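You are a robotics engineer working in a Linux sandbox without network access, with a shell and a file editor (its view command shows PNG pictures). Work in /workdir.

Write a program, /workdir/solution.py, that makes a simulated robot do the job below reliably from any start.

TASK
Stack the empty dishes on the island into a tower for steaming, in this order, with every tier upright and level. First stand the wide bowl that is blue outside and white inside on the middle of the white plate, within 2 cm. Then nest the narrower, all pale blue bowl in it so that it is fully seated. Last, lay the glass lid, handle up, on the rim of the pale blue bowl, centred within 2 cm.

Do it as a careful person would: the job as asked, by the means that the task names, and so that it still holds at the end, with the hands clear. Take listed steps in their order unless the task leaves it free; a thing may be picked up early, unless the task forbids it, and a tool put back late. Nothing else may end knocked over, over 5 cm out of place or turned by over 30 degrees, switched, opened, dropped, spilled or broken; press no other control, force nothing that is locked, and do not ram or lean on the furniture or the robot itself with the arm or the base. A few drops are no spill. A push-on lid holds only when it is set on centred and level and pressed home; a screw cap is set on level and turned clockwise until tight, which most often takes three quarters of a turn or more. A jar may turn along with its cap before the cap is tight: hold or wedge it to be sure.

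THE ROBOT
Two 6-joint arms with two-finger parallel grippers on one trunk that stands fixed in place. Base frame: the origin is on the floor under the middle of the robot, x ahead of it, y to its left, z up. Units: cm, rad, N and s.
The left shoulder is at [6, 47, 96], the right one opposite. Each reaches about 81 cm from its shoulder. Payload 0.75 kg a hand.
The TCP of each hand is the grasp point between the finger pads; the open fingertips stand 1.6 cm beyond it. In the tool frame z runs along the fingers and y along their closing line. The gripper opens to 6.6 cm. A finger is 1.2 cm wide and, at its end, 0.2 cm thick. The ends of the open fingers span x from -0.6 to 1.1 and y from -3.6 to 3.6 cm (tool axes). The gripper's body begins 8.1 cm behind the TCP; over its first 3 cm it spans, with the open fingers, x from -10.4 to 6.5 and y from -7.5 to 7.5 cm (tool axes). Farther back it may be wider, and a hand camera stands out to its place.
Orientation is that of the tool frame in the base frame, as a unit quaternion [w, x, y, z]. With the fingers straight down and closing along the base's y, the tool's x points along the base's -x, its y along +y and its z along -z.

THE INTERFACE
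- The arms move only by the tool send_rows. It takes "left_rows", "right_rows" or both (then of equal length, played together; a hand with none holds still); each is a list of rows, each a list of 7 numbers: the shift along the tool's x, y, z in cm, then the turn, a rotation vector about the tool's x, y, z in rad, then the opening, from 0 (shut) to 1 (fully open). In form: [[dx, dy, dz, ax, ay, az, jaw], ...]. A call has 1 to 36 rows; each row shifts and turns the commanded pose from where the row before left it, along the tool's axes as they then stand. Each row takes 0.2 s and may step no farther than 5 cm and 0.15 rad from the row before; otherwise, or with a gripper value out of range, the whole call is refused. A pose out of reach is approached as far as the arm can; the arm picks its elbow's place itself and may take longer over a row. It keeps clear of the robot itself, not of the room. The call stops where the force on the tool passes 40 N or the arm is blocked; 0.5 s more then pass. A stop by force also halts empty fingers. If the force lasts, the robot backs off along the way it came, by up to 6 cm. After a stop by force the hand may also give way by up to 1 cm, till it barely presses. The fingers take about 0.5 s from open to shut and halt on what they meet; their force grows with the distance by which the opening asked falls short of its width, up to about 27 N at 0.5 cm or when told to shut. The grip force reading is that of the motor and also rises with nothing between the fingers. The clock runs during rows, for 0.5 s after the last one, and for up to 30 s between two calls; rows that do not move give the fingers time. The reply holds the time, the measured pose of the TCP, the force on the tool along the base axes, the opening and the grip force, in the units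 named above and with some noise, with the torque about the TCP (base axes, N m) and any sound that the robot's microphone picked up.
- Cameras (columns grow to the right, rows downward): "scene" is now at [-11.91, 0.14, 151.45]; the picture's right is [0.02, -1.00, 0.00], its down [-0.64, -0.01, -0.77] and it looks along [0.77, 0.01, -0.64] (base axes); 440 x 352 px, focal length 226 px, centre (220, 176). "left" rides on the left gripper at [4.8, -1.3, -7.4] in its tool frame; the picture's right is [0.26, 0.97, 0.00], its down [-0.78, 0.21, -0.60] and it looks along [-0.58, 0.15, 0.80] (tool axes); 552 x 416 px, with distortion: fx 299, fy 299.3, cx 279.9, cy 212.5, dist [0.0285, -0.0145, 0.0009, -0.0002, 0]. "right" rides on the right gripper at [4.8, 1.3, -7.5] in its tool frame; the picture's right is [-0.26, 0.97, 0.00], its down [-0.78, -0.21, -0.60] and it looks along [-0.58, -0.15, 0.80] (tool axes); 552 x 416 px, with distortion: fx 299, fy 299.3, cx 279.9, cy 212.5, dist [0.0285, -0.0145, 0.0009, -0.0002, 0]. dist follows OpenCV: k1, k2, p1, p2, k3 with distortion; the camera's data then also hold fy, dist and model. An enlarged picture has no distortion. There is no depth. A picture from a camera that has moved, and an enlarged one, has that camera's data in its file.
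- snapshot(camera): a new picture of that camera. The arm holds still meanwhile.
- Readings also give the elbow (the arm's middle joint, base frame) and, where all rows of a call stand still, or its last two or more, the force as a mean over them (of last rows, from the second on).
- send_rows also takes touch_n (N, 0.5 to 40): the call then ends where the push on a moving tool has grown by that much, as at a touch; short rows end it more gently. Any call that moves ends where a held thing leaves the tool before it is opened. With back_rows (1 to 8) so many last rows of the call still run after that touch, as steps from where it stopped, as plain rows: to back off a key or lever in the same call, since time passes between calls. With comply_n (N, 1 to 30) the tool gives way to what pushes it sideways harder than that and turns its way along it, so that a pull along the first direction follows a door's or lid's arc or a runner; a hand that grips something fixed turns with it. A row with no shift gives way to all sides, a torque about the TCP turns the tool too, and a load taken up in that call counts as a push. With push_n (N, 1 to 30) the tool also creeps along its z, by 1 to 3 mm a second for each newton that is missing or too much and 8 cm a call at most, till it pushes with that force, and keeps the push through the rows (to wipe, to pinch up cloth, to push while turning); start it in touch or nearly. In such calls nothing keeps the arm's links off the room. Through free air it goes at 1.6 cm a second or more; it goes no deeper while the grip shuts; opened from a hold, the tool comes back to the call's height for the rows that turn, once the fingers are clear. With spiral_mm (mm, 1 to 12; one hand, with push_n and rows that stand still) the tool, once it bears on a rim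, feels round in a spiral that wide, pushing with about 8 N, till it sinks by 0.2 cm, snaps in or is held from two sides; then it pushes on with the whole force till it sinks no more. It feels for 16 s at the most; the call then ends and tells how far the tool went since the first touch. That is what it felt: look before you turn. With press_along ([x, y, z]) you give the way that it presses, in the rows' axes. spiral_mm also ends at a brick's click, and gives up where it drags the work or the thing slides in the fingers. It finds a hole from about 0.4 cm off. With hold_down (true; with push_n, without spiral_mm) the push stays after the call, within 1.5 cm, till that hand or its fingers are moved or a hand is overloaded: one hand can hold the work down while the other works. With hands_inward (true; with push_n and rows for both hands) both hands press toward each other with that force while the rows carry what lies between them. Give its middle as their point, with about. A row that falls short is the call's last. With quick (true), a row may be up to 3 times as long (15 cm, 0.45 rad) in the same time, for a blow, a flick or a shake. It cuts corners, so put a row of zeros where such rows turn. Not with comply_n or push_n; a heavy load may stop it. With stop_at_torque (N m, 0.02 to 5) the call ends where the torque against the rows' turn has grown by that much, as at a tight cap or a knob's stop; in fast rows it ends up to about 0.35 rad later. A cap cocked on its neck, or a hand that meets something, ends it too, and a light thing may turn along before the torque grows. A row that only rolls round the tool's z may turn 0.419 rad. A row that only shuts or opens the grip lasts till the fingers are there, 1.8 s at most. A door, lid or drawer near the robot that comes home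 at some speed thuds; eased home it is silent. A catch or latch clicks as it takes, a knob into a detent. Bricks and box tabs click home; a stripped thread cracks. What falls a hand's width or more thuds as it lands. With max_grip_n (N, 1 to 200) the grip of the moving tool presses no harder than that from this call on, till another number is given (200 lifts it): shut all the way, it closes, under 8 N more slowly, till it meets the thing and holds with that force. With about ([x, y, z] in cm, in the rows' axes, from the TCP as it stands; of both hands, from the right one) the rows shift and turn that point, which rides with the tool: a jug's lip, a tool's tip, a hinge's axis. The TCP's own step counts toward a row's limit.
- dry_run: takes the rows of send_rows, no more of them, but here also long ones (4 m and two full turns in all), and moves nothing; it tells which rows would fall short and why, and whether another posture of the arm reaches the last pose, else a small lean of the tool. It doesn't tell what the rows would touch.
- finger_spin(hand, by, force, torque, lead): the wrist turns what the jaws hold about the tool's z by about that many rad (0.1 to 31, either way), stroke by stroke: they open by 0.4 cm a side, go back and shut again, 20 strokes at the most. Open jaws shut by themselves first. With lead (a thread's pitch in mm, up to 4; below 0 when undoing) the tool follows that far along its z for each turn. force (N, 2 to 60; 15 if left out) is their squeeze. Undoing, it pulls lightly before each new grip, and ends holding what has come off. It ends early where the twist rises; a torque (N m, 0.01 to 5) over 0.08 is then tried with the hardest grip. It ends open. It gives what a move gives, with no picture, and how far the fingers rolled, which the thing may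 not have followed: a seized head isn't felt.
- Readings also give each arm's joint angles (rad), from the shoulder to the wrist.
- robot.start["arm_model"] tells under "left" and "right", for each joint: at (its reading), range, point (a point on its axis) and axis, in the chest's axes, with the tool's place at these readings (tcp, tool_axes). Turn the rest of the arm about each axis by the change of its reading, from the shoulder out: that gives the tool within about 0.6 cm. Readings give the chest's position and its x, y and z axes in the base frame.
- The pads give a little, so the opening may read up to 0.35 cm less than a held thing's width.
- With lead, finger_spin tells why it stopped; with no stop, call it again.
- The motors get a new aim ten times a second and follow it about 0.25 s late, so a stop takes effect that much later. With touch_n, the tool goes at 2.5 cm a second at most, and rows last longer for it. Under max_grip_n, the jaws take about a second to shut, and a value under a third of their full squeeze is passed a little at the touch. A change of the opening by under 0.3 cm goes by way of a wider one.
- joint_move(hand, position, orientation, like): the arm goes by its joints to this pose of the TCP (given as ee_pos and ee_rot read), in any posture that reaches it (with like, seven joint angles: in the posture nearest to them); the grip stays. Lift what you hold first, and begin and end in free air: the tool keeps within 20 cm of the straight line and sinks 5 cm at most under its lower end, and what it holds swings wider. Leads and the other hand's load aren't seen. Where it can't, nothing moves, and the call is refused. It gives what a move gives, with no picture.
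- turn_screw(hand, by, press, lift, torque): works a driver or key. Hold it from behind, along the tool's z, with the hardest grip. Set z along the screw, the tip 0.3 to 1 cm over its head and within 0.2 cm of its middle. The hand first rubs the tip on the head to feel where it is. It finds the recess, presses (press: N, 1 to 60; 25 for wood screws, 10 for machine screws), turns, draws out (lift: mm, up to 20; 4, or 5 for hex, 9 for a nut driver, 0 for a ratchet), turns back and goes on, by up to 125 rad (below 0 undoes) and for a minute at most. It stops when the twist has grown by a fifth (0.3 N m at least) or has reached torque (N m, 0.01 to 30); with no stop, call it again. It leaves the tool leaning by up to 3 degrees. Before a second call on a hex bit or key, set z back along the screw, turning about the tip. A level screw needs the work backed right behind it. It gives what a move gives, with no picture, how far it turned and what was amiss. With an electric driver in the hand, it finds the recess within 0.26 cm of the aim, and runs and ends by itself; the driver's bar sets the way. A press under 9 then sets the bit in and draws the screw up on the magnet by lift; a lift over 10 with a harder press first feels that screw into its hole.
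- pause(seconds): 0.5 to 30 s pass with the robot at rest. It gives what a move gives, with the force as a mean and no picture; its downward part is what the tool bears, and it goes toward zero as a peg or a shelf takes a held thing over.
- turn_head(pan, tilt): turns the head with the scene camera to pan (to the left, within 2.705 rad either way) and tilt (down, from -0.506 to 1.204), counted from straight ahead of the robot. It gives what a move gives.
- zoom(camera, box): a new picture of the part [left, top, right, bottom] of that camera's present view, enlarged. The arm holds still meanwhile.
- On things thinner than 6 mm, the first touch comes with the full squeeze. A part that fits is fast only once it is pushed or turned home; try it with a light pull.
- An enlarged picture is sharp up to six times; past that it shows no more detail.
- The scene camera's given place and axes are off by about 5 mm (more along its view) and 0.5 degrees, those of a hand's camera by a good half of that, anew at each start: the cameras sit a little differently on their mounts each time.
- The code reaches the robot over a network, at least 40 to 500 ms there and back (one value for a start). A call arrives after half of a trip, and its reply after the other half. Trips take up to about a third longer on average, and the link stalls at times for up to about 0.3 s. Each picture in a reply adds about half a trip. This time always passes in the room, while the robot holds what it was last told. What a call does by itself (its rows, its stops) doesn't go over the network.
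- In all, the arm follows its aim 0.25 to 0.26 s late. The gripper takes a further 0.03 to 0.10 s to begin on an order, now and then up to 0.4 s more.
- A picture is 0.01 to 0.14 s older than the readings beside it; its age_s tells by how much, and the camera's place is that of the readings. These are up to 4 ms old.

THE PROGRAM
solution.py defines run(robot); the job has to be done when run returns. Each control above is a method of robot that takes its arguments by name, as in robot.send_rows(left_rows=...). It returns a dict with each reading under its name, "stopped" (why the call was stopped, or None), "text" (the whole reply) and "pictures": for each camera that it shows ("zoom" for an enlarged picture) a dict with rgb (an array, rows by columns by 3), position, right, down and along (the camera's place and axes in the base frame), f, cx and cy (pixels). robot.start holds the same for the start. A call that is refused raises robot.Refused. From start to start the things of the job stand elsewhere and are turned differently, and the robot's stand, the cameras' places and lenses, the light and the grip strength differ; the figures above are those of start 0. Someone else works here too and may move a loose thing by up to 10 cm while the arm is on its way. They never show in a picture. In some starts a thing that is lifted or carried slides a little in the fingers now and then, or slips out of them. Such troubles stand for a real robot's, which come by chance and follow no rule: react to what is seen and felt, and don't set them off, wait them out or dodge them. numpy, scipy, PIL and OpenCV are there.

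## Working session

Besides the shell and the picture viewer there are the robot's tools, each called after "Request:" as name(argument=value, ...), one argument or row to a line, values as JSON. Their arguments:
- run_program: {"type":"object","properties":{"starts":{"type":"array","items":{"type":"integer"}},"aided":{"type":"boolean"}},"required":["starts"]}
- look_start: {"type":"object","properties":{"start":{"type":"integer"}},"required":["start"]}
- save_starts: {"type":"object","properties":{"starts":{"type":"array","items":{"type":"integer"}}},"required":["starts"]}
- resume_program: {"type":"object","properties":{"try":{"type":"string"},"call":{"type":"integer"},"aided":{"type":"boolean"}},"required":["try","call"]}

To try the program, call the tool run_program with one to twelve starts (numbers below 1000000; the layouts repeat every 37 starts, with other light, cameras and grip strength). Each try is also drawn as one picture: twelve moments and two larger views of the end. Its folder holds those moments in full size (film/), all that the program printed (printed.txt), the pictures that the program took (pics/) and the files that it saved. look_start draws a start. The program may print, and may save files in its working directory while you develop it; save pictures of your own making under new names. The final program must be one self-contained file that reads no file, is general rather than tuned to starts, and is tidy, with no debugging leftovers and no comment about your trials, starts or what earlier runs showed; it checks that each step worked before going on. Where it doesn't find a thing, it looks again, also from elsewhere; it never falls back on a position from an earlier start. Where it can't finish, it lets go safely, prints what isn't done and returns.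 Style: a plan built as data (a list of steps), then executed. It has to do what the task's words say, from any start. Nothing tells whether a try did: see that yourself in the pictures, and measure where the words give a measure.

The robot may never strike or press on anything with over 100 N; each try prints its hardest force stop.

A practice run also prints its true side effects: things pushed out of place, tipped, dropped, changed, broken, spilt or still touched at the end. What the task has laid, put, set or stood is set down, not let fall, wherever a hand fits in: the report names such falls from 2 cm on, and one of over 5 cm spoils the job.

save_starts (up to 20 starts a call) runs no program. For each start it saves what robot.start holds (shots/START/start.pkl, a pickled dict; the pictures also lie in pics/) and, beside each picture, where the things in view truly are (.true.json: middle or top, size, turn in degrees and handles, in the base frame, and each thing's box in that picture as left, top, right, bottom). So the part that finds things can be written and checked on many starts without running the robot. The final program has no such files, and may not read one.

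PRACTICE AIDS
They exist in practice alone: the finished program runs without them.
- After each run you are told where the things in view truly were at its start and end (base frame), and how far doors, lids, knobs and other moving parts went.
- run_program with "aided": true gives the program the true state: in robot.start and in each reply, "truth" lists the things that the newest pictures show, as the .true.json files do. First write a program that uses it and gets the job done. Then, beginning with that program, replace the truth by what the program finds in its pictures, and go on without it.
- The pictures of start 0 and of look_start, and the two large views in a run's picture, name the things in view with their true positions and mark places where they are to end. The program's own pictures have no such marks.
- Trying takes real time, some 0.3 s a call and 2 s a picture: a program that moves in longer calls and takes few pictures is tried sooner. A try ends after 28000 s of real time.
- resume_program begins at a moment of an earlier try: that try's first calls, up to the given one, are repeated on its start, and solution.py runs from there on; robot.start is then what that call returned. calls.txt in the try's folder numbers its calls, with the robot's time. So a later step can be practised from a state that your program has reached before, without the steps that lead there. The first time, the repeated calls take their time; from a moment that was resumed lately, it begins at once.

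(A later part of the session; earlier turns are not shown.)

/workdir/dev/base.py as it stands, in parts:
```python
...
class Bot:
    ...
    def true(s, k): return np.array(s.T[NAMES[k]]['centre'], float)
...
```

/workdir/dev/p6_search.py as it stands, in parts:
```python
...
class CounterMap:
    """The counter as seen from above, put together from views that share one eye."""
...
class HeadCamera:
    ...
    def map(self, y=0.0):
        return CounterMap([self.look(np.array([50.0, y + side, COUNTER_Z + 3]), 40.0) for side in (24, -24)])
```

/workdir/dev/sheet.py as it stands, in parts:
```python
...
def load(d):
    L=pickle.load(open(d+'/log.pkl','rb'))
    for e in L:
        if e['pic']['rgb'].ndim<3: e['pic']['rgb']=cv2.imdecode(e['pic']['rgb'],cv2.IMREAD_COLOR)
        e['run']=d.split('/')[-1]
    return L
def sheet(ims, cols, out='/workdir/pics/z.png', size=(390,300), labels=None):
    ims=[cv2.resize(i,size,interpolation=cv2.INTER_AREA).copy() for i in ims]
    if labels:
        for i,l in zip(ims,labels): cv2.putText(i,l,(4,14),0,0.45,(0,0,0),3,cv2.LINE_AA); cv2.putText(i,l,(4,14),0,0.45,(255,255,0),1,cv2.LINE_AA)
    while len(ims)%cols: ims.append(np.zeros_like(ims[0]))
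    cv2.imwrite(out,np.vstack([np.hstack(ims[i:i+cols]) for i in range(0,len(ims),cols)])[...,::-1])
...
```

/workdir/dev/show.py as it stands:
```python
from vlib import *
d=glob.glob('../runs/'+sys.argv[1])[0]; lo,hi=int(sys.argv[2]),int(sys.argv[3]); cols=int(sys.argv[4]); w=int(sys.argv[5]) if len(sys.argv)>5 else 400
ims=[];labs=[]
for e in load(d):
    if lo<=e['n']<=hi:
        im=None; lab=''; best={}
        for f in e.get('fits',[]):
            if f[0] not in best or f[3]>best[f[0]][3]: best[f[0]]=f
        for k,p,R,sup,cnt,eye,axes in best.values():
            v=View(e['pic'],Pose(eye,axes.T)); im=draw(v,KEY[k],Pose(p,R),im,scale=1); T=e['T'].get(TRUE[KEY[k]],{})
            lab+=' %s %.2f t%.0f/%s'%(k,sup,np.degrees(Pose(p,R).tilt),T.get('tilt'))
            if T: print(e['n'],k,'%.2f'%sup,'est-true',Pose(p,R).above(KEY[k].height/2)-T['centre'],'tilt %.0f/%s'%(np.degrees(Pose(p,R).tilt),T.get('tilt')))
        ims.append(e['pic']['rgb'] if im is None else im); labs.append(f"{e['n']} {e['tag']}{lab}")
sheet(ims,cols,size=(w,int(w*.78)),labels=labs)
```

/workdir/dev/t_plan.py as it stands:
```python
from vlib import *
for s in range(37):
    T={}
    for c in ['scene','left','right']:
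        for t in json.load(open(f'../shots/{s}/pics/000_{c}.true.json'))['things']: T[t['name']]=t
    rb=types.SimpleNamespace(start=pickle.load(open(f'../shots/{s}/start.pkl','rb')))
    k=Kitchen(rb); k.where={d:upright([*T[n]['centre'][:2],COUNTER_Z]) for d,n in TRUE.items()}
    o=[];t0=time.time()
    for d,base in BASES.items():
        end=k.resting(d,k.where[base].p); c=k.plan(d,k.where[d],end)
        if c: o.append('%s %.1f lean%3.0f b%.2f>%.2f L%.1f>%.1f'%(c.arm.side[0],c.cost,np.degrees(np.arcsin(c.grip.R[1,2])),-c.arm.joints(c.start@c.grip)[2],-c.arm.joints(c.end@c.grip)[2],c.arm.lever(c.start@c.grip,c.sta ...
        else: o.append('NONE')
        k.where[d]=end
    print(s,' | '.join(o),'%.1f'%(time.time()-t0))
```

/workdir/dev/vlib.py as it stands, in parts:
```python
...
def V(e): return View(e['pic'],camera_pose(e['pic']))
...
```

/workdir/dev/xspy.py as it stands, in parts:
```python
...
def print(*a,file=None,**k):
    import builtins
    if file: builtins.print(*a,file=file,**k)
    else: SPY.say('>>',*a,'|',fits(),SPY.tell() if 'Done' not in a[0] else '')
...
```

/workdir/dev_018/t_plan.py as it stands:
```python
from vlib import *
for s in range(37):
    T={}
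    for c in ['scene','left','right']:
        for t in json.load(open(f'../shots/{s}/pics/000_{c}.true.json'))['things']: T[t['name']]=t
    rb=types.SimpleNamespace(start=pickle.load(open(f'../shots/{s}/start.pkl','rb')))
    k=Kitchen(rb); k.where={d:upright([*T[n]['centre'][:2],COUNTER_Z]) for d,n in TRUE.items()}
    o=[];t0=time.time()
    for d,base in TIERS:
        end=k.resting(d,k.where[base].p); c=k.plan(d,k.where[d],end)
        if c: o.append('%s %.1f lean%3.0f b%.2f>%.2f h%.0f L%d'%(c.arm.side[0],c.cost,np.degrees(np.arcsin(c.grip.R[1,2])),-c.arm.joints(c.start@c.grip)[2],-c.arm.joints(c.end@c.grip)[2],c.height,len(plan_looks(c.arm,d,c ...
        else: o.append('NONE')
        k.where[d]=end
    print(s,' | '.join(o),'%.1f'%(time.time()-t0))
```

View /workdir/pics/z.png

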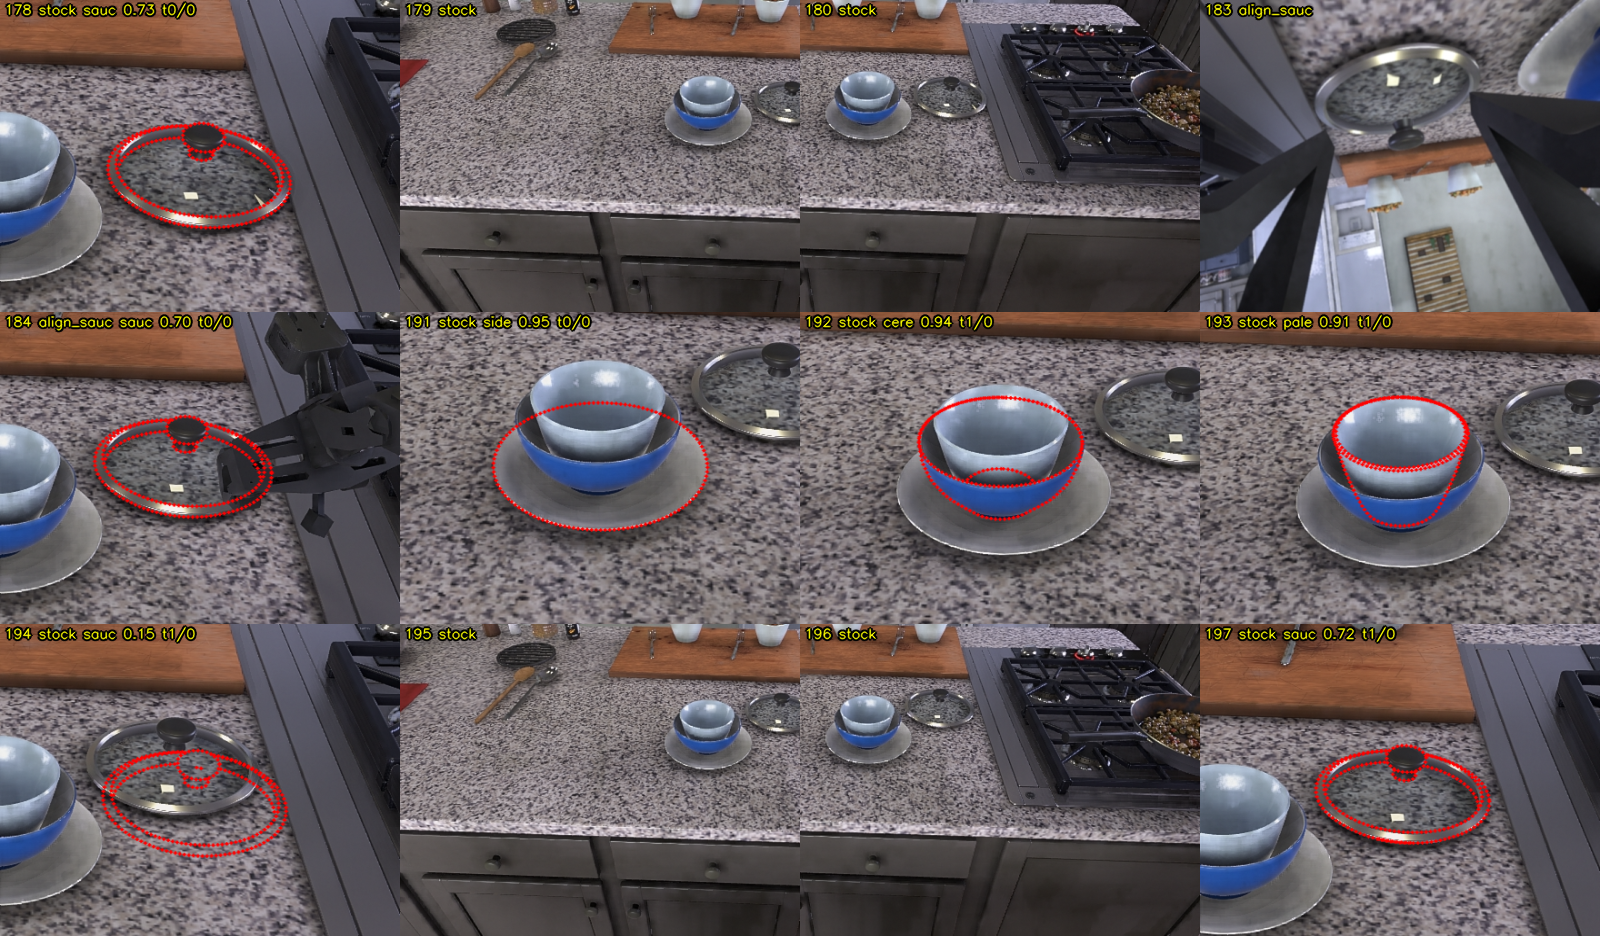

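```bash
cd /workdir/dev; python3 - <<'EOF'
import json
for s in range(37):
    T={}
    for c in ['scene','left','right']:
        for t in json.load(open(f'../shots/{s}/pics/000_{c}.true.json'))['things']: T[t['name']]=t
    f=lambda n: (' '.join('%5.1f'%x for x in T[n].get('centre',T[n].get('top',[0,0,0]))[:2])+(' t%s'%T[n].get('turn_deg',T[n].get('turn','')) if 'skil' in n else '')) if n in T else '-'
    print('%2d'%s,'plate',f('side plate'),'| wide',f('cereal bowl'),'| pale',f('pale blue serving bowl'),'| lid',f('saucepan lid'),'| skil',f('skillet'),'| grate',f('near burner grate'),'| key',f('vent key'))
print(T['skillet']); print(T.get('near burner grate')); print(list(T))
EOF
```

```text
 0 plate  65.5   5.0 | wide  49.1 -24.3 | pale  58.0  23.3 | lid  73.1 -17.1 | skil - | grate - | key -
 1 plate  66.9  10.3 | wide  47.4 -14.6 | pale  53.0  28.6 | lid  69.0 -11.4 | skil - | grate - | key  43.1 -25.2
 2 plate  48.9   5.0 | wide  37.9 -13.0 | pale  41.9  25.0 | lid  63.0 -19.4 | skil  48.3 -72.4 t | grate  51.8 -72.1 | key  38.1 -45.2
 3 plate  46.2  15.0 | wide  36.6 -15.8 | pale  39.2  35.0 | lid  64.0  -8.8 | skil  43.3 -62.4 t | grate  46.8 -62.1 | key  33.1 -35.2
 4 plate  43.5   5.0 | wide  32.0 -19.0 | pale  36.5  25.0 | lid  52.5 -15.0 | skil - | grate - | key  33.1 -45.2
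 5 plate  43.9  10.0 | wide  34.1 -19.2 | pale  36.9  30.0 | lid  58.9 -17.0 | skil  43.3 -67.4 t | grate  46.8 -67.1 | key  33.1 -40.2
 6 plate  54.8  -6.7 | wide  35.4 -34.5 | pale  43.0  11.2 | lid  63.9 -32.2 | skil - | grate - | key  33.1 -45.2
 7 plate  43.2   5.0 | wide  32.2 -19.4 | pale  36.2  25.0 | lid  60.8 -18.1 | skil - | grate - | key  33.1 -45.2
 8 plate  59.9  15.2 | wide  35.4 -13.0 | pale  43.0  37.9 | lid  60.0 -11.2 | skil  43.3 -52.4 t | grate  46.8 -52.1 | key  33.1 -25.2
 9 plate  51.0   5.1 | wide  35.0 -16.5 | pale  43.0  25.1 | lid  55.3 -17.3 | skil - | grate - | key  33.1 -35.2
10 plate  53.2   5.0 | wide  34.1 -15.2 | pale  46.2  25.0 | lid  65.9 -22.8 | skil - | grate - | key  33.1 -45.2
11 plate  55.0   8.5 | wide  40.3 -17.8 | pale  48.0  28.5 | lid  64.0 -11.5 | skil  48.3 -57.4 t | grate  51.8 -57.1 | key  38.1 -30.2
12 plate  50.0  -4.0 | wide  41.4 -27.9 | pale  43.0  16.0 | lid  63.2 -32.3 | skil - | grate - | key  33.1 -45.2
13 plate  55.0   7.4 | wide  44.0 -10.6 | pale  48.0  27.4 | lid  67.7 -25.4 | skil  48.3 -67.4 t | grate  51.8 -67.1 | key  38.1 -40.2
14 plate  50.0  20.4 | wide  36.3  -2.2 | pale  43.0  40.4 | lid  57.6  -0.6 | skil  43.3 -42.4 t | grate  46.8 -42.1 | key -
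15 plate  55.6  11.8 | wide  38.5 -20.8 | pale  48.3  30.0 | lid  65.5 -19.9 | skil - | grate - | key  33.1 -40.2
16 plate  55.0   6.7 | wide  38.4 -17.3 | pale  48.0  26.7 | lid  64.0 -13.3 | skil - | grate - | key  38.1 -30.2
17 plate  44.3 -15.0 | wide  31.2 -44.5 | pale  37.3   5.0 | lid  65.3 -37.5 | skil - | grate - | key  33.1 -65.2
18 plate  50.0   5.8 | wide  35.6 -17.8 | pale  43.0  25.8 | lid  65.3 -15.9 | skil - | grate - | key  33.1 -35.2
19 plate  54.6  -2.0 | wide  38.9 -26.7 | pale  43.0  17.1 | lid  62.9 -27.3 | skil - | grate - | key  33.1 -45.2
20 plate  51.3  -7.4 | wide  31.0 -32.5 | pale  43.0  11.6 | lid  67.6 -31.4 | skil - | grate - | key  33.1 -45.2
21 plate  65.8   8.8 | wide  48.1 -15.9 | pale  53.0  27.2 | lid  69.0 -16.7 | skil  53.3 -62.4 t | grate  56.8 -62.1 | key -
22 plate  50.0  -9.6 | wide  35.5 -37.0 | pale  43.0  10.4 | lid  61.5 -35.4 | skil - | grate - | key  33.1 -55.2
23 plate  63.5  18.5 | wide  39.1  -3.5 | pale  43.0  37.7 | lid  59.0  -2.3 | skil  43.3 -42.4 t | grate  46.8 -42.1 | key -
24 plate  64.6  19.4 | wide  39.0   0.8 | pale  43.0  38.8 | lid  61.2 -11.0 | skil  43.3 -52.4 t | grate  46.8 -52.1 | key  33.1 -25.2
25 plate  50.0  -2.9 | wide  37.5 -22.5 | pale  43.0  17.1 | lid  62.2 -32.5 | skil - | grate - | key  33.1 -45.2
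26 plate  65.0   2.9 | wide  52.5 -18.2 | pale  58.0  22.9 | lid  74.0 -17.1 | skil  58.3 -57.4 t | grate  61.8 -57.1 | key -
27 plate  54.9 -11.2 | wide  41.2 -34.3 | pale  43.0   8.5 | lid  64.1 -37.4 | skil - | grate - | key  33.1 -55.2
28 plate  46.6  -5.0 | wide  35.1 -34.3 | pale  39.6  15.0 | lid  59.2 -31.9 | skil - | grate - | key  33.1 -55.2
29 plate  56.5   6.6 | wide  38.0 -14.2 | pale  38.0  25.0 | lid  59.2 -20.8 | skil - | grate - | key  33.1 -45.2
30 plate  57.7  13.5 | wide  35.9  -8.8 | pale  48.0  31.4 | lid  64.6  -9.9 | skil - | grate - | key  38.1 -30.2
31 plate  50.0   5.2 | wide  36.8 -19.0 | pale  43.0  25.2 | lid  59.0 -14.8 | skil - | grate - | key  33.1 -35.2
32 plate  54.5  15.8 | wide  34.8  -1.3 | pale  43.0  34.1 | lid  65.2 -12.1 | skil  43.3 -52.4 t | grate  46.8 -52.1 | key  33.1 -25.2
33 plate  50.0  -5.1 | wide  39.0 -23.1 | pale  43.0  14.9 | lid  64.9 -30.1 | skil - | grate - | key  33.1 -45.2
34 plate  53.2   5.0 | wide  42.2 -13.0 | pale  46.2  25.0 | lid  67.8 -20.7 | skil  43.3 -72.4 t | grate  46.8 -72.1 | key  33.1 -45.2
35 plate  52.9   9.1 | wide  31.4 -15.4 | pale  43.0  28.4 | lid  60.6 -15.9 | skil  43.3 -62.4 t | grate  46.8 -62.1 | key  33.1 -35.2
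36 plate  61.9  10.0 | wide  47.3 -10.3 | pale  54.9  30.0 | lid  72.3 -21.0 | skil - | grate - | key -Traceback (most recent call last):
  File "<stdin>", line 8, in <module>
KeyError: 'skillet'
```

```bash
cd /workdir/dev; python3 t_plan.py
```

```text
0 NONE | l 5.2 lean-60 b1.40>0.80 L40.1>50.1 | NONE 0.6
1 l 5.0 lean 55 b0.76>0.91 L51.0>48.4 | l 4.1 lean-55 b1.71>0.85 L33.3>49.0 | NONE 0.5
2 r 1.2 lean 25 b1.81>0.81 L27.7>46.7 | l 1.4 lean-10 b1.68>0.83 L27.2>43.3 | r 1.5 lean-55 b1.08>0.83 L45.4>46.5 0.5
3 l 1.6 lean-35 b0.79>1.32 L48.3>37.8 | l 1.1 lean  0 b1.60>0.94 L26.7>39.6 | r 6.2 lean-70 b1.06>0.61 L48.4>51.4 0.5
4 r 0.8 lean 15 b1.91>0.83 L22.5>45.2 | l 1.3 lean -5 b1.68>0.83 L25.8>42.2 | r 1.2 lean-45 b1.31>0.81 L39.9>44.8 0.5
5 r 1.4 lean 30 b2.10>0.80 L20.3>47.3 | l 1.2 lean -5 b1.72>1.01 L24.4>39.3 | r 1.7 lean-60 b1.20>0.86 L43.7>47.0 0.5
6 r 0.7 lean 15 b2.14>0.85 L15.5>44.8 | r 2.8 lean 40 b0.78>0.89 L48.2>45.6 | r 1.2 lean-45 b1.01>0.79 L44.1>44.6 0.5
7 r 0.7 lean 15 b1.91>0.84 L22.5>45.0 | l 1.2 lean -5 b1.70>0.85 L25.5>41.9 | r 1.2 lean-45 b0.91>0.82 L45.7>44.6 0.5
8 l 1.0 lean-20 b0.79>0.91 L46.5>44.3 | l 1.9 lean-25 b1.93>0.88 L22.4>44.3 | NONE 0.5
9 r 1.6 lean 35 b1.98>0.78 L24.4>48.1 | l 1.6 lean-15 b1.66>0.82 L28.3>44.0 | r 1.8 lean-60 b1.25>0.83 L42.0>47.3 0.5
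10 l 1.5 lean-25 b0.76>0.89 L47.4>45.1 | l 1.8 lean-20 b1.66>0.79 L29.2>45.0 | r 2.4 lean-65 b1.06>0.79 L46.6>48.5 0.5
11 l 3.6 lean-55 b0.83>0.86 L50.2>47.3 | l 1.8 lean-20 b1.64>0.83 L29.8>44.4 | r 6.3 lean-70 b1.03>0.60 L48.2>51.5 0.5
12 r 0.5 lean  0 b1.65>0.83 L27.4>44.0 | l 2.7 lean-40 b1.75>0.81 L30.2>47.3 | r 1.0 lean-40 b1.26>0.83 L41.0>43.3 0.5
13 l 1.7 lean-30 b0.77>0.98 L47.9>44.4 | l 1.8 lean-20 b1.63>0.79 L30.1>45.0 | r 5.0 lean-70 b1.01>0.68 L47.5>50.7 0.5
14 l 0.4 lean  0 b0.91>0.91 L42.5>40.7 | l 1.1 lean  0 b1.43>0.85 L30.0>40.6 | l 2.0 lean-55 b0.85>1.33 L49.5>35.6 0.5
15 l 5.3 lean-60 b0.74>0.99 L51.6>46.0 | l 1.5 lean-15 b1.56>0.81 L30.6>43.9 | NONE 0.5
16 l 2.8 lean-45 b0.78>0.82 L49.5>47.3 | l 1.9 lean-25 b1.63>0.81 L30.4>45.2 | r 4.4 lean-70 b1.07>0.73 L47.6>50.2 0.5
17 r 0.4 lean  5 b1.88>1.22 L19.3>36.7 | r 1.5 lean  5 b0.83>1.23 L43.7>35.7 | r 0.7 lean-30 b0.89>1.25 L44.6>33.8 0.5
18 r 1.5 lean 35 b2.05>0.80 L22.8>48.0 | l 1.4 lean-10 b1.65>0.80 L27.9>43.6 | r 1.8 lean-60 b0.93>0.84 L48.1>47.2 0.5
19 r 1.0 lean 25 b2.05>0.86 L20.5>45.9 | l 3.1 lean-45 b1.77>0.83 L30.4>47.9 | r 1.5 lean-55 b1.02>0.90 L44.8>45.5 0.5
20 r 0.5 lean  0 b2.10>0.89 L14.7>43.0 | r 3.1 lean 45 b0.79>1.20 L48.3>41.7 | r 1.0 lean-40 b1.00>0.94 L45.2>41.8 0.5
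21 l 6.7 lean 60 b0.70>0.98 L52.1>48.1 | l 4.0 lean-55 b1.71>0.86 L33.5>48.8 | NONE 0.5
22 r 0.4 lean  0 b1.96>1.04 L18.8>40.8 | r 2.9 lean 40 b0.80>1.32 L47.6>39.0 | r 0.7 lean-30 b1.05>0.80 L41.9>41.6 0.5
23 l 0.9 lean  0 b0.95>0.82 L42.6>44.8 | l 2.1 lean-30 b1.99>0.86 L21.5>45.3 | l 3.4 lean-60 b0.77>0.90 L51.1>45.2 0.5
24 l 0.9 lean-20 b1.36>0.80 L37.4>45.9 | l 2.2 lean-30 b1.99>0.80 L21.5>46.0 | NONE 0.5
25 r 0.6 lean 10 b1.80>0.87 L25.0>44.1 | l 2.4 lean-35 b1.76>0.81 L29.3>46.7 | r 1.1 lean 45 b1.12>0.90 L42.5>43.3 0.5
26 r 8.8 lean 60 b1.58>0.51 L37.4>53.6 | l 6.0 lean-60 b1.40>0.73 L40.1>50.9 | NONE 0.5
27 r 0.5 lean 10 b1.82>0.89 L24.0>43.5 | r 2.2 lean 35 b0.82>1.03 L47.0>43.0 | r 0.9 lean-40 b0.94>0.83 L44.3>43.0 0.5
28 r 0.4 lean -5 b1.84>0.98 L21.4>41.6 | l 2.3 lean-35 b1.78>0.81 L28.8>46.6 | r 0.8 lean-35 b1.16>0.86 L40.6>41.6 0.5
29 l 1.4 lean-35 b0.80>0.84 L48.1>46.7 | l 2.2 lean-30 b2.02>0.84 L21.1>45.6 | r 5.7 lean-70 b1.14>0.64 L44.4>51.2 0.5
30 l 0.9 lean-15 b0.88>0.89 L44.6>43.9 | l 1.7 lean-20 b1.66>0.86 L29.1>44.0 | NONE 0.5
31 r 1.3 lean 30 b2.02>0.79 L22.6>47.4 | l 1.5 lean-15 b1.66>0.81 L28.2>44.0 | r 1.8 lean-60 b1.15>0.85 L44.5>47.0 0.5
32 l 0.5 lean -5 b1.20>0.93 L38.7>42.2 | l 1.3 lean -5 b1.71>0.88 L25.6>42.0 | NONE 0.5
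33 r 0.5 lean  5 b1.76>0.86 L25.7>43.7 | l 2.8 lean-40 b1.73>0.80 L30.8>47.5 | r 1.0 lean-40 b0.98>0.87 L44.7>42.6 0.5
34 r 1.9 lean 40 b1.66>0.82 L32.9>48.3 | l 1.9 lean-25 b1.68>0.85 L29.3>44.8 | r 2.4 lean-65 b1.05>0.79 L47.5>48.5 0.5
35 l 1.0 lean-25 b0.82>0.91 L46.8>44.2 | l 1.5 lean-15 b1.75>0.88 L26.0>43.1 | r 4.9 lean-70 b0.99>0.69 L46.8>50.6 0.5
36 l 2.5 lean-40 b0.81>0.86 L48.6>47.4 | l 2.5 lean-35 b1.60>0.79 L33.3>46.9 | NONE 0.5
```

```bash
cd /workdir/dev; python3 - <<'EOF'
from vlib import *
for d in sorted(glob.glob('../runs/0[23]*_*')):
    try: L=load(d)
    except Exception: continue
    last=None;o=[]
    for e in L:
        t=e.get('T',{}).get('skillet')
        if t:
            key=(tuple(t['centre']),t.get('yaw',t.get('turn')))
            if key!=last: o.append((e['n'],e['tag'],key))
            last=key
    if len(o)>1: print(d[-12:],o)
print(t)
EOF
grep -n "align\|STOP\|ASIDE\|>>" ../runs/037_start137/log.txt | cut -c1-170; head -16 ../runs/037_start100/log.txt | cut -c1-170
```

```text
/031_start26 [(0, '', ((58.3, -57.4, 100.5), 100.0)), (32, 'take_cere', ((58.2, -56.8, 100.4), 98.0)), (37, 'try_hold_cere', ((58.3, -57.3, 100.5), 100.0))]
/032_start63 [(5, 'stock', ((58.3, -57.4, 100.5), 100.0)), (32, 'take_cere', ((58.2, -56.9, 100.4), 100.0)), (36, 'try_hold_cere', ((58.3, -57.4, 100.5), 101.0))]
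033_start100 [(0, '', ((58.3, -57.4, 100.5), 100.0)), (32, 'take_cere', ((58.2, -56.8, 100.5), 98.0)), (39, 'try_hold_cere', ((58.3, -57.4, 100.5), 101.0))]
037_start100 [(0, '', ((58.3, -57.4, 100.5), 100.0)), (36, 'take_cere', ((58.0, -57.4, 100.5), 104.0))]
037_start137 [(0, '', ((58.3, -57.4, 100.5), 100.0)), (32, 'take_cere', ((58.4, -57.3, 100.5), 98.0)), (37, 'try_hold_cere', ((58.5, -57.4, 100.5), 98.0))]
{'name': 'skillet', 'centre': [58.3, -67.4, 100.5], 'size': [46.1, 27.0, 8.7], 'yaw': 100.0, 'tilt': 0, 'foot_top_z': [96.2, 104.9], 'handles': [[55.6, -51.9, 103.1]]}
1:4 7s >> Done: park the arms |  
4:18 7s >> Done: find the dishes |  
5:20 7s ASIDE [47.  -4.  91.4] 4.876398421925916
6:24 21s   align    cere right cost 0.5 lean 0 bend 1.01>0.88/L41>43 bias [ 0.7  0.2  0.1 -0.9 -0.4 -2. ] | C0.95/229 C0.94/281
16:63 65s ASIDE [47.  40.  91.4] 5.610448479558235
17:67 75s   align    cere left cost 4.8 lean 55 bend 1.03>0.78/L46>51 bias [-0.2  0.3  0.2  0.9 -0.7  3.3] | C0.99/252 C0.93/188
27:106 121s >> Done: stand the wide bowl on the plate |  
28:108 121s ASIDE [46.  12.  91.4] 7.568045614541461
29:112 131s   align    pale left cost 7.4 lean -60 bend 1.38>0.63/L40>52 bias [-0.   0.3  0.2  0.8 -0.9  2.5] | P0.91/255 P0.82/255
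30:127 149s   STOP take_pale stopped in row 2 (left hand): 
41:163 193s >> Done: nest the pale bowl in the wide bowl |  
42:165 193s ASIDE [ 49.  -12.   91.4] 15.800410309997314
43:169 202s   align    sauc right cost 6.4 lean -65 bend 0.67>0.96/L53>44 bias [ 0.9  0.2  0.1 -0.8 -0.8 -0.3] | L0.76/205 L0.82/316
54:214 263s ASIDE [53.  26.  91.4] 12.985989447670402
55:218 273s   align    sauc left cost 10.0 lean -70 bend 0.78>0.51/L52>52 bias [-0.5  0.2  0.2  1.1 -1.5  1.6] | L0.74/306 L0.74/319
65:261 331s >> Done: lay the lid on the pale bowl |  
4 6s >> Done: park the arms |  
10 6s STOCK side[0.9 0.  0. ] t0/0 cere[0.5 0.  0. ] t0/0 pale[ 0.8  0.1 -0. ] t0/0 sauc[ 0.7 -0.1  0. ] t0/0 | S1.00/122 C0.96/249 P0.90/259 L0.73/214
18 6s STOCK side[0.6 0.  0. ] t0/0 cere[0.3 0.1 0. ] t0/0 pale[ 0.5  0.  -0. ] t0/0 sauc[ 0.4 -0.1  0. ] t0/0 | S1.00/122 C0.98/248 P0.90/255 L0.75/218 S1.00/122 C0.96/24
18 6s >> Done: find the dishes |  
20 6s ASIDE [46.  -4.  91.4] 5.711551046972291
24 16s   align    cere right cost 0.5 lean 10 bend 0.95>0.93/L42>43 bias [ 0.3  0.   0.1 -0.3 -0.6 -0.9] | C0.95/240 C0.89/293
40 32s   take     cere w 1.02 moved [0.2 0.1 0.1] t1 | C0.96/248 C0.93/230
40 32s   draw_in  cere w 1.02 true-seat [  6.7 -14.1   0.1] t1 est [  6.8  -14.11   0.  ] t0 drawn 0.2 | 
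42 33s   try_hold cere w 1.02 true-seat [  6.6 -14.4   2.6] t4 est [  7.07 -14.37   2.43] t3 slid 0.3 | C0.93/233
43 34s   lift     cere w 1.02 true-seat [  6.7 -14.3   4.6] t1 est [  7.16 -14.27   4.37] t0 slid 0.3 sag 3 | 
45 37s   bring    cere w 1.02 true-seat [-0.7  0.1  5.3] t1 est [0.01 0.16 5.01] t1 | C0.93/246
53 46s   press    cere w 1.02 true-seat [-0.5  0.  -0. ] t1 est [-0.   -0.06  1.64] t0 | C0.92/243
54 46s   set_down cere w 1.02 true-seat [-0.5  0.  -0. ] t1 est [ 0.26  0.15 -0.  ] t1 | C0.92/246
62 58s   let_go   cere w 6.59 true-seat [-0.5  0.  -0. ] t0 est [ 0.26  0.15 -0.  ] t1 | 
66 58s STOCK side[0.6 0.  0. ] t0/0 cere[0.3 0.2 0. ] t0/0 pale[ 0.5  0.1 -0. ] t0/0 sauc[ 0.4 -0.1  0. ] t0/0 | S1.00/100 C0.95/263 P0.90/255 L0.70/245
68 58s ASIDE [46.  39.  91.4] 6.449811634878035
```

```bash
cd /workdir/dev; python3 show.py '037_start100' 19 42 3 520 >/dev/null; python3 - <<'EOF'
import json
for s in (26,14,8,21,2):
    for c in ['scene','right']:
        for t in json.load(open(f'../shots/{s}/pics/000_{c}.true.json'))['things']:
            if t['name'] in('skillet','near burner grate'): print(s,t)
EOF
```

```text
26 {'name': 'skillet', 'centre': [58.3, -57.4, 100.5], 'size': [46.1, 27.0, 8.7], 'yaw': 100.0, 'tilt': 0, 'foot_top_z': [96.2, 104.9], 'handles': [[55.6, -41.9, 103.1]], 'box': [317, 153, 436, 199]}
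26 {'name': 'near burner grate', 'centre': [61.8, -57.1, 94.1], 'size': [42.8, 26.8, 4.2], 'yaw': -90.0, 'tilt': 0, 'foot_top_z': [92.0, 96.2], 'handles': [[65.8, -56.4, 95.6]], 'box': [300, 160, 435, 209]}
26 {'name': 'skillet', 'centre': [58.3, -57.4, 100.5], 'size': [46.1, 27.0, 8.7], 'yaw': 100.0, 'tilt': 0, 'foot_top_z': [96.2, 104.9], 'handles': [[55.6, -41.9, 103.1]], 'box': [246, 262, 477, 395]}
26 {'name': 'near burner grate', 'centre': [61.8, -57.1, 94.1], 'size': [42.8, 26.8, 4.2], 'yaw': -90.0, 'tilt': 0, 'foot_top_z': [92.0, 96.2], 'handles': [[65.8, -56.4, 95.6]], 'box': [241, 231, 563, 351]}
14 {'name': 'skillet', 'centre': [43.3, -42.4, 100.5], 'size': [46.1, 27.0, 8.7], 'yaw': 100.0, 'tilt': 0, 'foot_top_z': [96.2, 104.9], 'handles': [[40.6, -26.9, 103.1]], 'box': [349, 169, 440, 231]}
14 {'name': 'near burner grate', 'centre': [46.8, -42.1, 94.1], 'size': [42.8, 26.8, 4.2], 'yaw': -90.0, 'tilt': 0, 'foot_top_z': [92.0, 96.2], 'handles': [[50.8, -41.4, 95.6]], 'box': [338, 157, 440, 240]}
14 {'name': 'skillet', 'centre': [43.3, -42.4, 100.5], 'size': [46.1, 27.0, 8.7], 'yaw': 100.0, 'tilt': 0, 'foot_top_z': [96.2, 104.9], 'handles': [[40.6, -26.9, 103.1]], 'box': [146, 114, 422, 330]}
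14 {'name': 'near burner grate', 'centre': [46.8, -42.1, 94.1], 'size': [42.8, 26.8, 4.2], 'yaw': -90.0, 'tilt': 0, 'foot_top_z': [92.0, 96.2], 'handles': [[50.8, -41.4, 95.6]], 'box': [143, 33, 563, 288]}
8 {'name': 'skillet', 'centre': [43.3, -52.4, 100.5], 'size': [46.1, 27.0, 8.7], 'yaw': 100.0, 'tilt': 0, 'foot_top_z': [96.2, 104.9], 'handles': [[40.6, -36.9, 103.1]], 'box': [357, 182, 440, 239]}
8 {'name': 'near burner grate', 'centre': [46.8, -52.1, 94.1], 'size': [42.8, 26.8, 4.2], 'yaw': -90.0, 'tilt': 0, 'foot_top_z': [92.0, 96.2], 'handles': [[50.8, -51.4, 95.6]], 'box': [335, 180, 440, 254]}
8 {'name': 'skillet', 'centre': [43.3, -52.4, 100.5], 'size': [46.1, 27.0, 8.7], 'yaw': 100.0, 'tilt': 0, 'foot_top_z': [96.2, 104.9], 'handles': [[40.6, -36.9, 103.1]], 'box': [43, 138, 553, 338]}
8 {'name': 'near burner grate', 'centre': [46.8, -52.1, 94.1], 'size': [42.8, 26.8, 4.2], 'yaw': -90.0, 'tilt': 0, 'foot_top_z': [92.0, 96.2], 'handles': [[50.8, -51.4, 95.6]], 'box': [50, 40, 489, 297]}
21 {'name': 'skillet', 'centre': [53.3, -62.4, 100.5], 'size': [46.1, 27.0, 8.7], 'yaw': 100.0, 'tilt': 0, 'foot_top_z': [96.2, 104.9], 'handles': [[50.6, -46.9, 103.1]], 'box': [352, 190, 440, 240]}
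21 {'name': 'near burner grate', 'centre': [56.8, -62.1, 94.1], 'size': [42.8, 26.8, 4.2], 'yaw': -90.0, 'tilt': 0, 'foot_top_z': [92.0, 96.2], 'handles': [[60.8, -61.4, 95.6]], 'box': [330, 190, 440, 246]}
21 {'name': 'skillet', 'centre': [53.3, -62.4, 100.5], 'size': [46.1, 27.0, 8.7], 'yaw': 100.0, 'tilt': 0, 'foot_top_z': [96.2, 104.9], 'handles': [[50.6, -46.9, 103.1]], 'box': [53, 250, 429, 388]}
21 {'name': 'near burner grate', 'centre': [56.8, -62.1, 94.1], 'size': [42.8, 26.8, 4.2], 'yaw': -90.0, 'tilt': 0, 'foot_top_z': [92.0, 96.2], 'handles': [[60.8, -61.4, 95.6]], 'box': [181, 166, 404, 350]}
2 {'name': 'near burner grate', 'centre': [51.8, -72.1, 94.1], 'size': [42.8, 26.8, 4.2], 'yaw': -90.0, 'tilt': 0, 'foot_top_z': [92.0, 96.2], 'handles': [[55.8, -71.4, 95.6]], 'box': [331, 182, 440, 233]}
2 {'name': 'skillet', 'centre': [48.3, -72.4, 100.5], 'size': [46.1, 27.0, 8.7], 'yaw': 100.0, 'tilt': 0, 'foot_top_z': [96.2, 104.9], 'handles': [[45.6, -56.9, 103.1]], 'box': [360, 177, 440, 225]}
2 {'name': 'near burner grate', 'centre': [51.8, -72.1, 94.1], 'size': [42.8, 26.8, 4.2], 'yaw': -90.0, 'tilt': 0, 'foot_top_z': [92.0, 96.2], 'handles': [[55.8, -71.4, 95.6]], 'box': [-4, 148, 324, 343]}
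2 {'name': 'skillet', 'centre': [48.3, -72.4, 100.5], 'size': [46.1, 27.0, 8.7], 'yaw': 100.0, 'tilt': 0, 'foot_top_z': [96.2, 104.9], 'handles': [[45.6, -56.9, 103.1]], 'box': [-4, 233, 303, 376]}
```

View /workdir/pics/z.png

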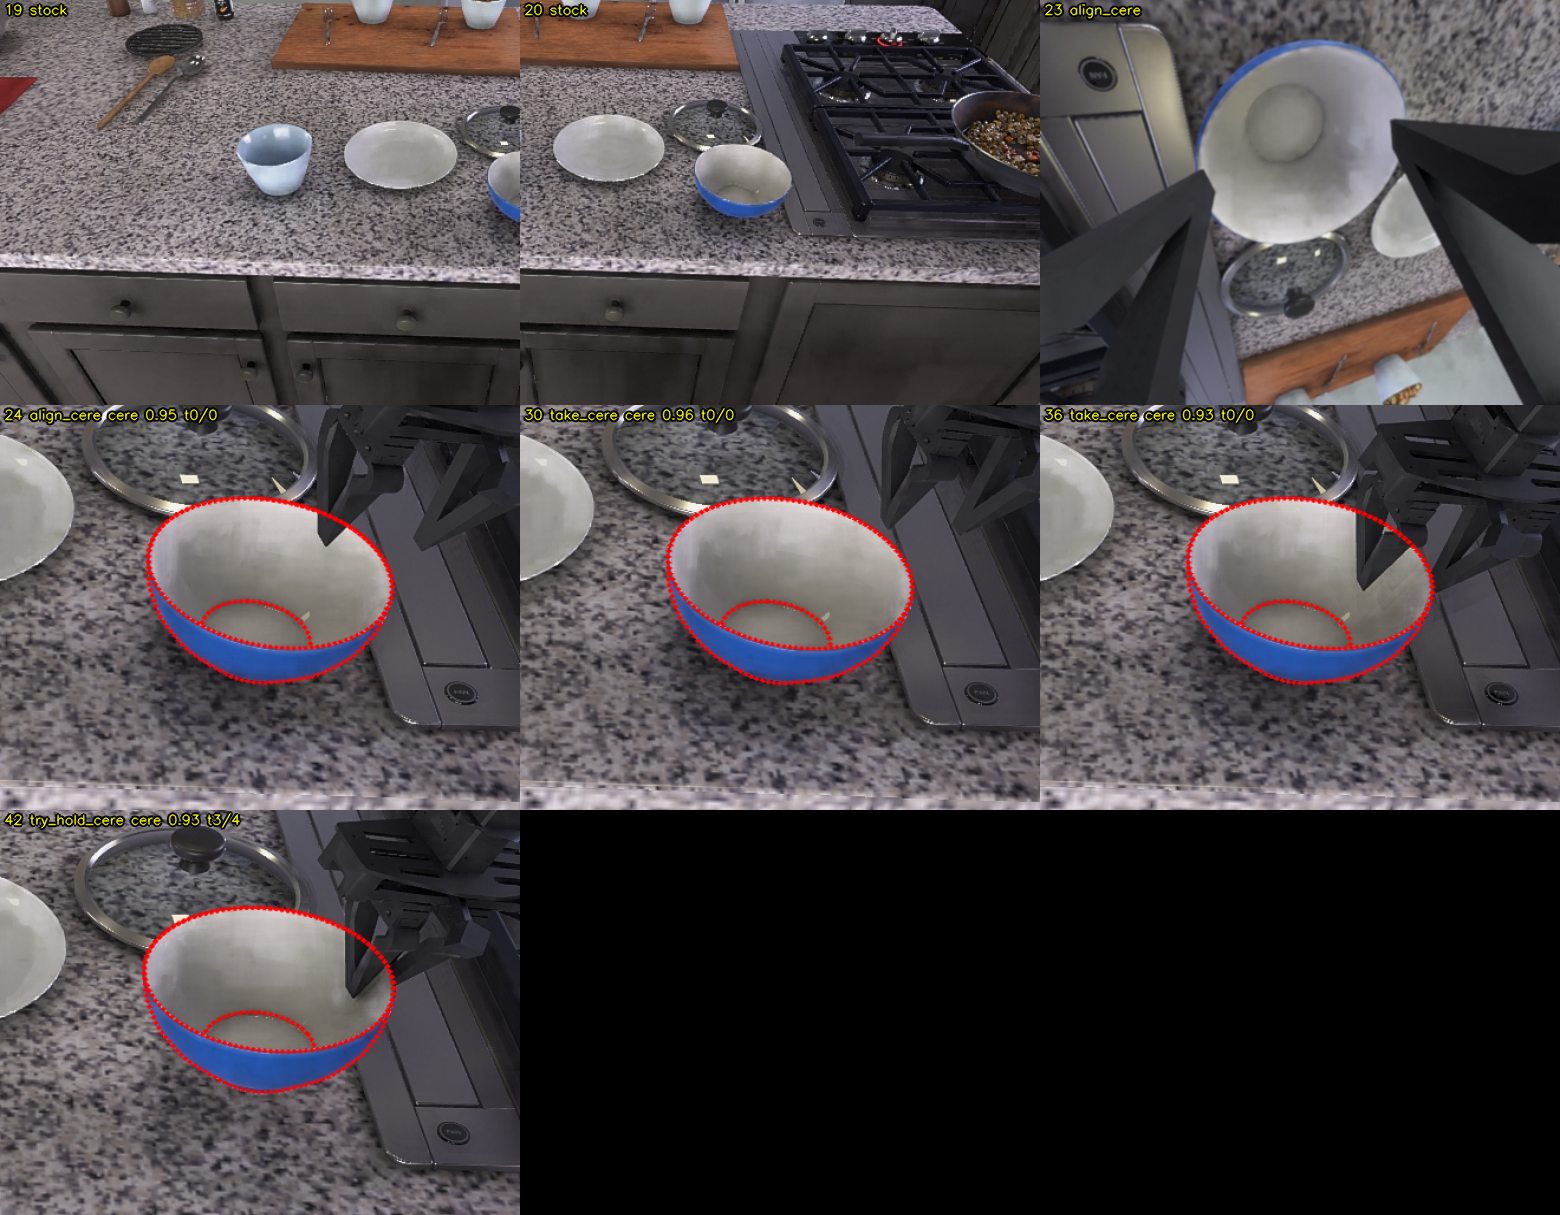

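```bash
cd /workdir/dev; cat > t_hob.py <<'EOF'
from vlib import *
from multiprocessing import Pool
def job(d):
    try: L=load(d)
    except Exception: return None
    es=[e for e in L if e['cam']=='zoom'][:2]
    if len(es)<2 or es[0]['n']>8: return None
    m=CounterMap([V(e) for e in es])
    T={}
    for e in L: T.update(e.get('T',{}))
    ref=None
    for n,off in (('vent key',(0,0)),('near burner grate',(-13.7,26.9)),('skillet',(-10.2,27.2))):
        if n in T and ref is None: ref=np.array(T[n]['centre'][:2])+off
    colour = cv2.blur(m.rgb, (11, 11))
    stone = ~m.smooth & (colour.mean(2) > 70) & (np.ptp(colour, axis=2) < 0.25 * colour.mean(2))
    front=np.argmax(stone.mean(1)>0.6*stone.mean(1).max())
    share=stone[front+32:front+180].mean(0)
    edge=np.argmax(cv2.erode((share>0.25).astype(np.uint8)[None],np.ones((1,9)))[0])-4
    c=m.grid[front,edge]
    im=np.where(stone[...,None],m.rgb,m.rgb*[1,.4,.4]).clip(0,255).astype(np.uint8); im[front]=(0,255,0); im[:,edge]=(0,255,0)
    return d[-12:],c[:2],None if ref is None else c[:2]-ref,im[::-1,::-1].copy()
if __name__=='__main__':
    R=[r for r in Pool(2).map(job,sorted(glob.glob('../runs/03[1-7]_*'))) if r]
    print(' '.join('%s'%(r[2].round(1) if r[2] is not None else None) for r in R))
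    sheet([r[3] for r in R[::len(R)//6][:6]],3,size=(520,312),labels=[r[0] for r in R[::len(R)//6][:6]])
EOF
python3 t_hob.py
```

```text
[-9.6  4.7] [-10.6   4.2] [-11.4   5.9] [-11.1   4.4] [-10.9   4.7] [-10.1   4.9] [-11.1   4.2] [-8.6  2.7] [-9.9  4.2] [-8.9  2.5] [-9.9  4.4] [-9.4  2.2] [-9.6  4.7] [-11.6   5.2] [-10.9   4.2] [-10.4   4.2] [-9.9  3.2] [-9.6  4. ] [-9.4  3.7] [-9.9  4.7] [-10.4   3.5] [-10.1   4.7] [-10.9   4. ] [-8.1  6. ] [-10.1   4.7] [-9.9  1.7] [-10.9   4. ] [-9.6  4.5] [-9.6  4. ] [-10.6   3.7] [-10.6   3.9] [-9.9  4.5] [-8.9  4. ] [-10.4 -11.5] [-9.9  2.7] [-9.1  4.7] [-9.1  2.2] [-10.4   5. ] [-9.6  4. ] [-10.6   3.7] [-9.9  2.7] [-10.4   5. ] [-8.6  2.2] [-10.4   4.2] [-10.9   4.2] [-9.6  4. ] [-10.6   3.5] [-10.1   4.7] [-8.4  4.7] [-8.6  2.5] [-10.6   4. ] [-8.9  2.5] [-10.9   5.2] [-10.9   4.2]
```

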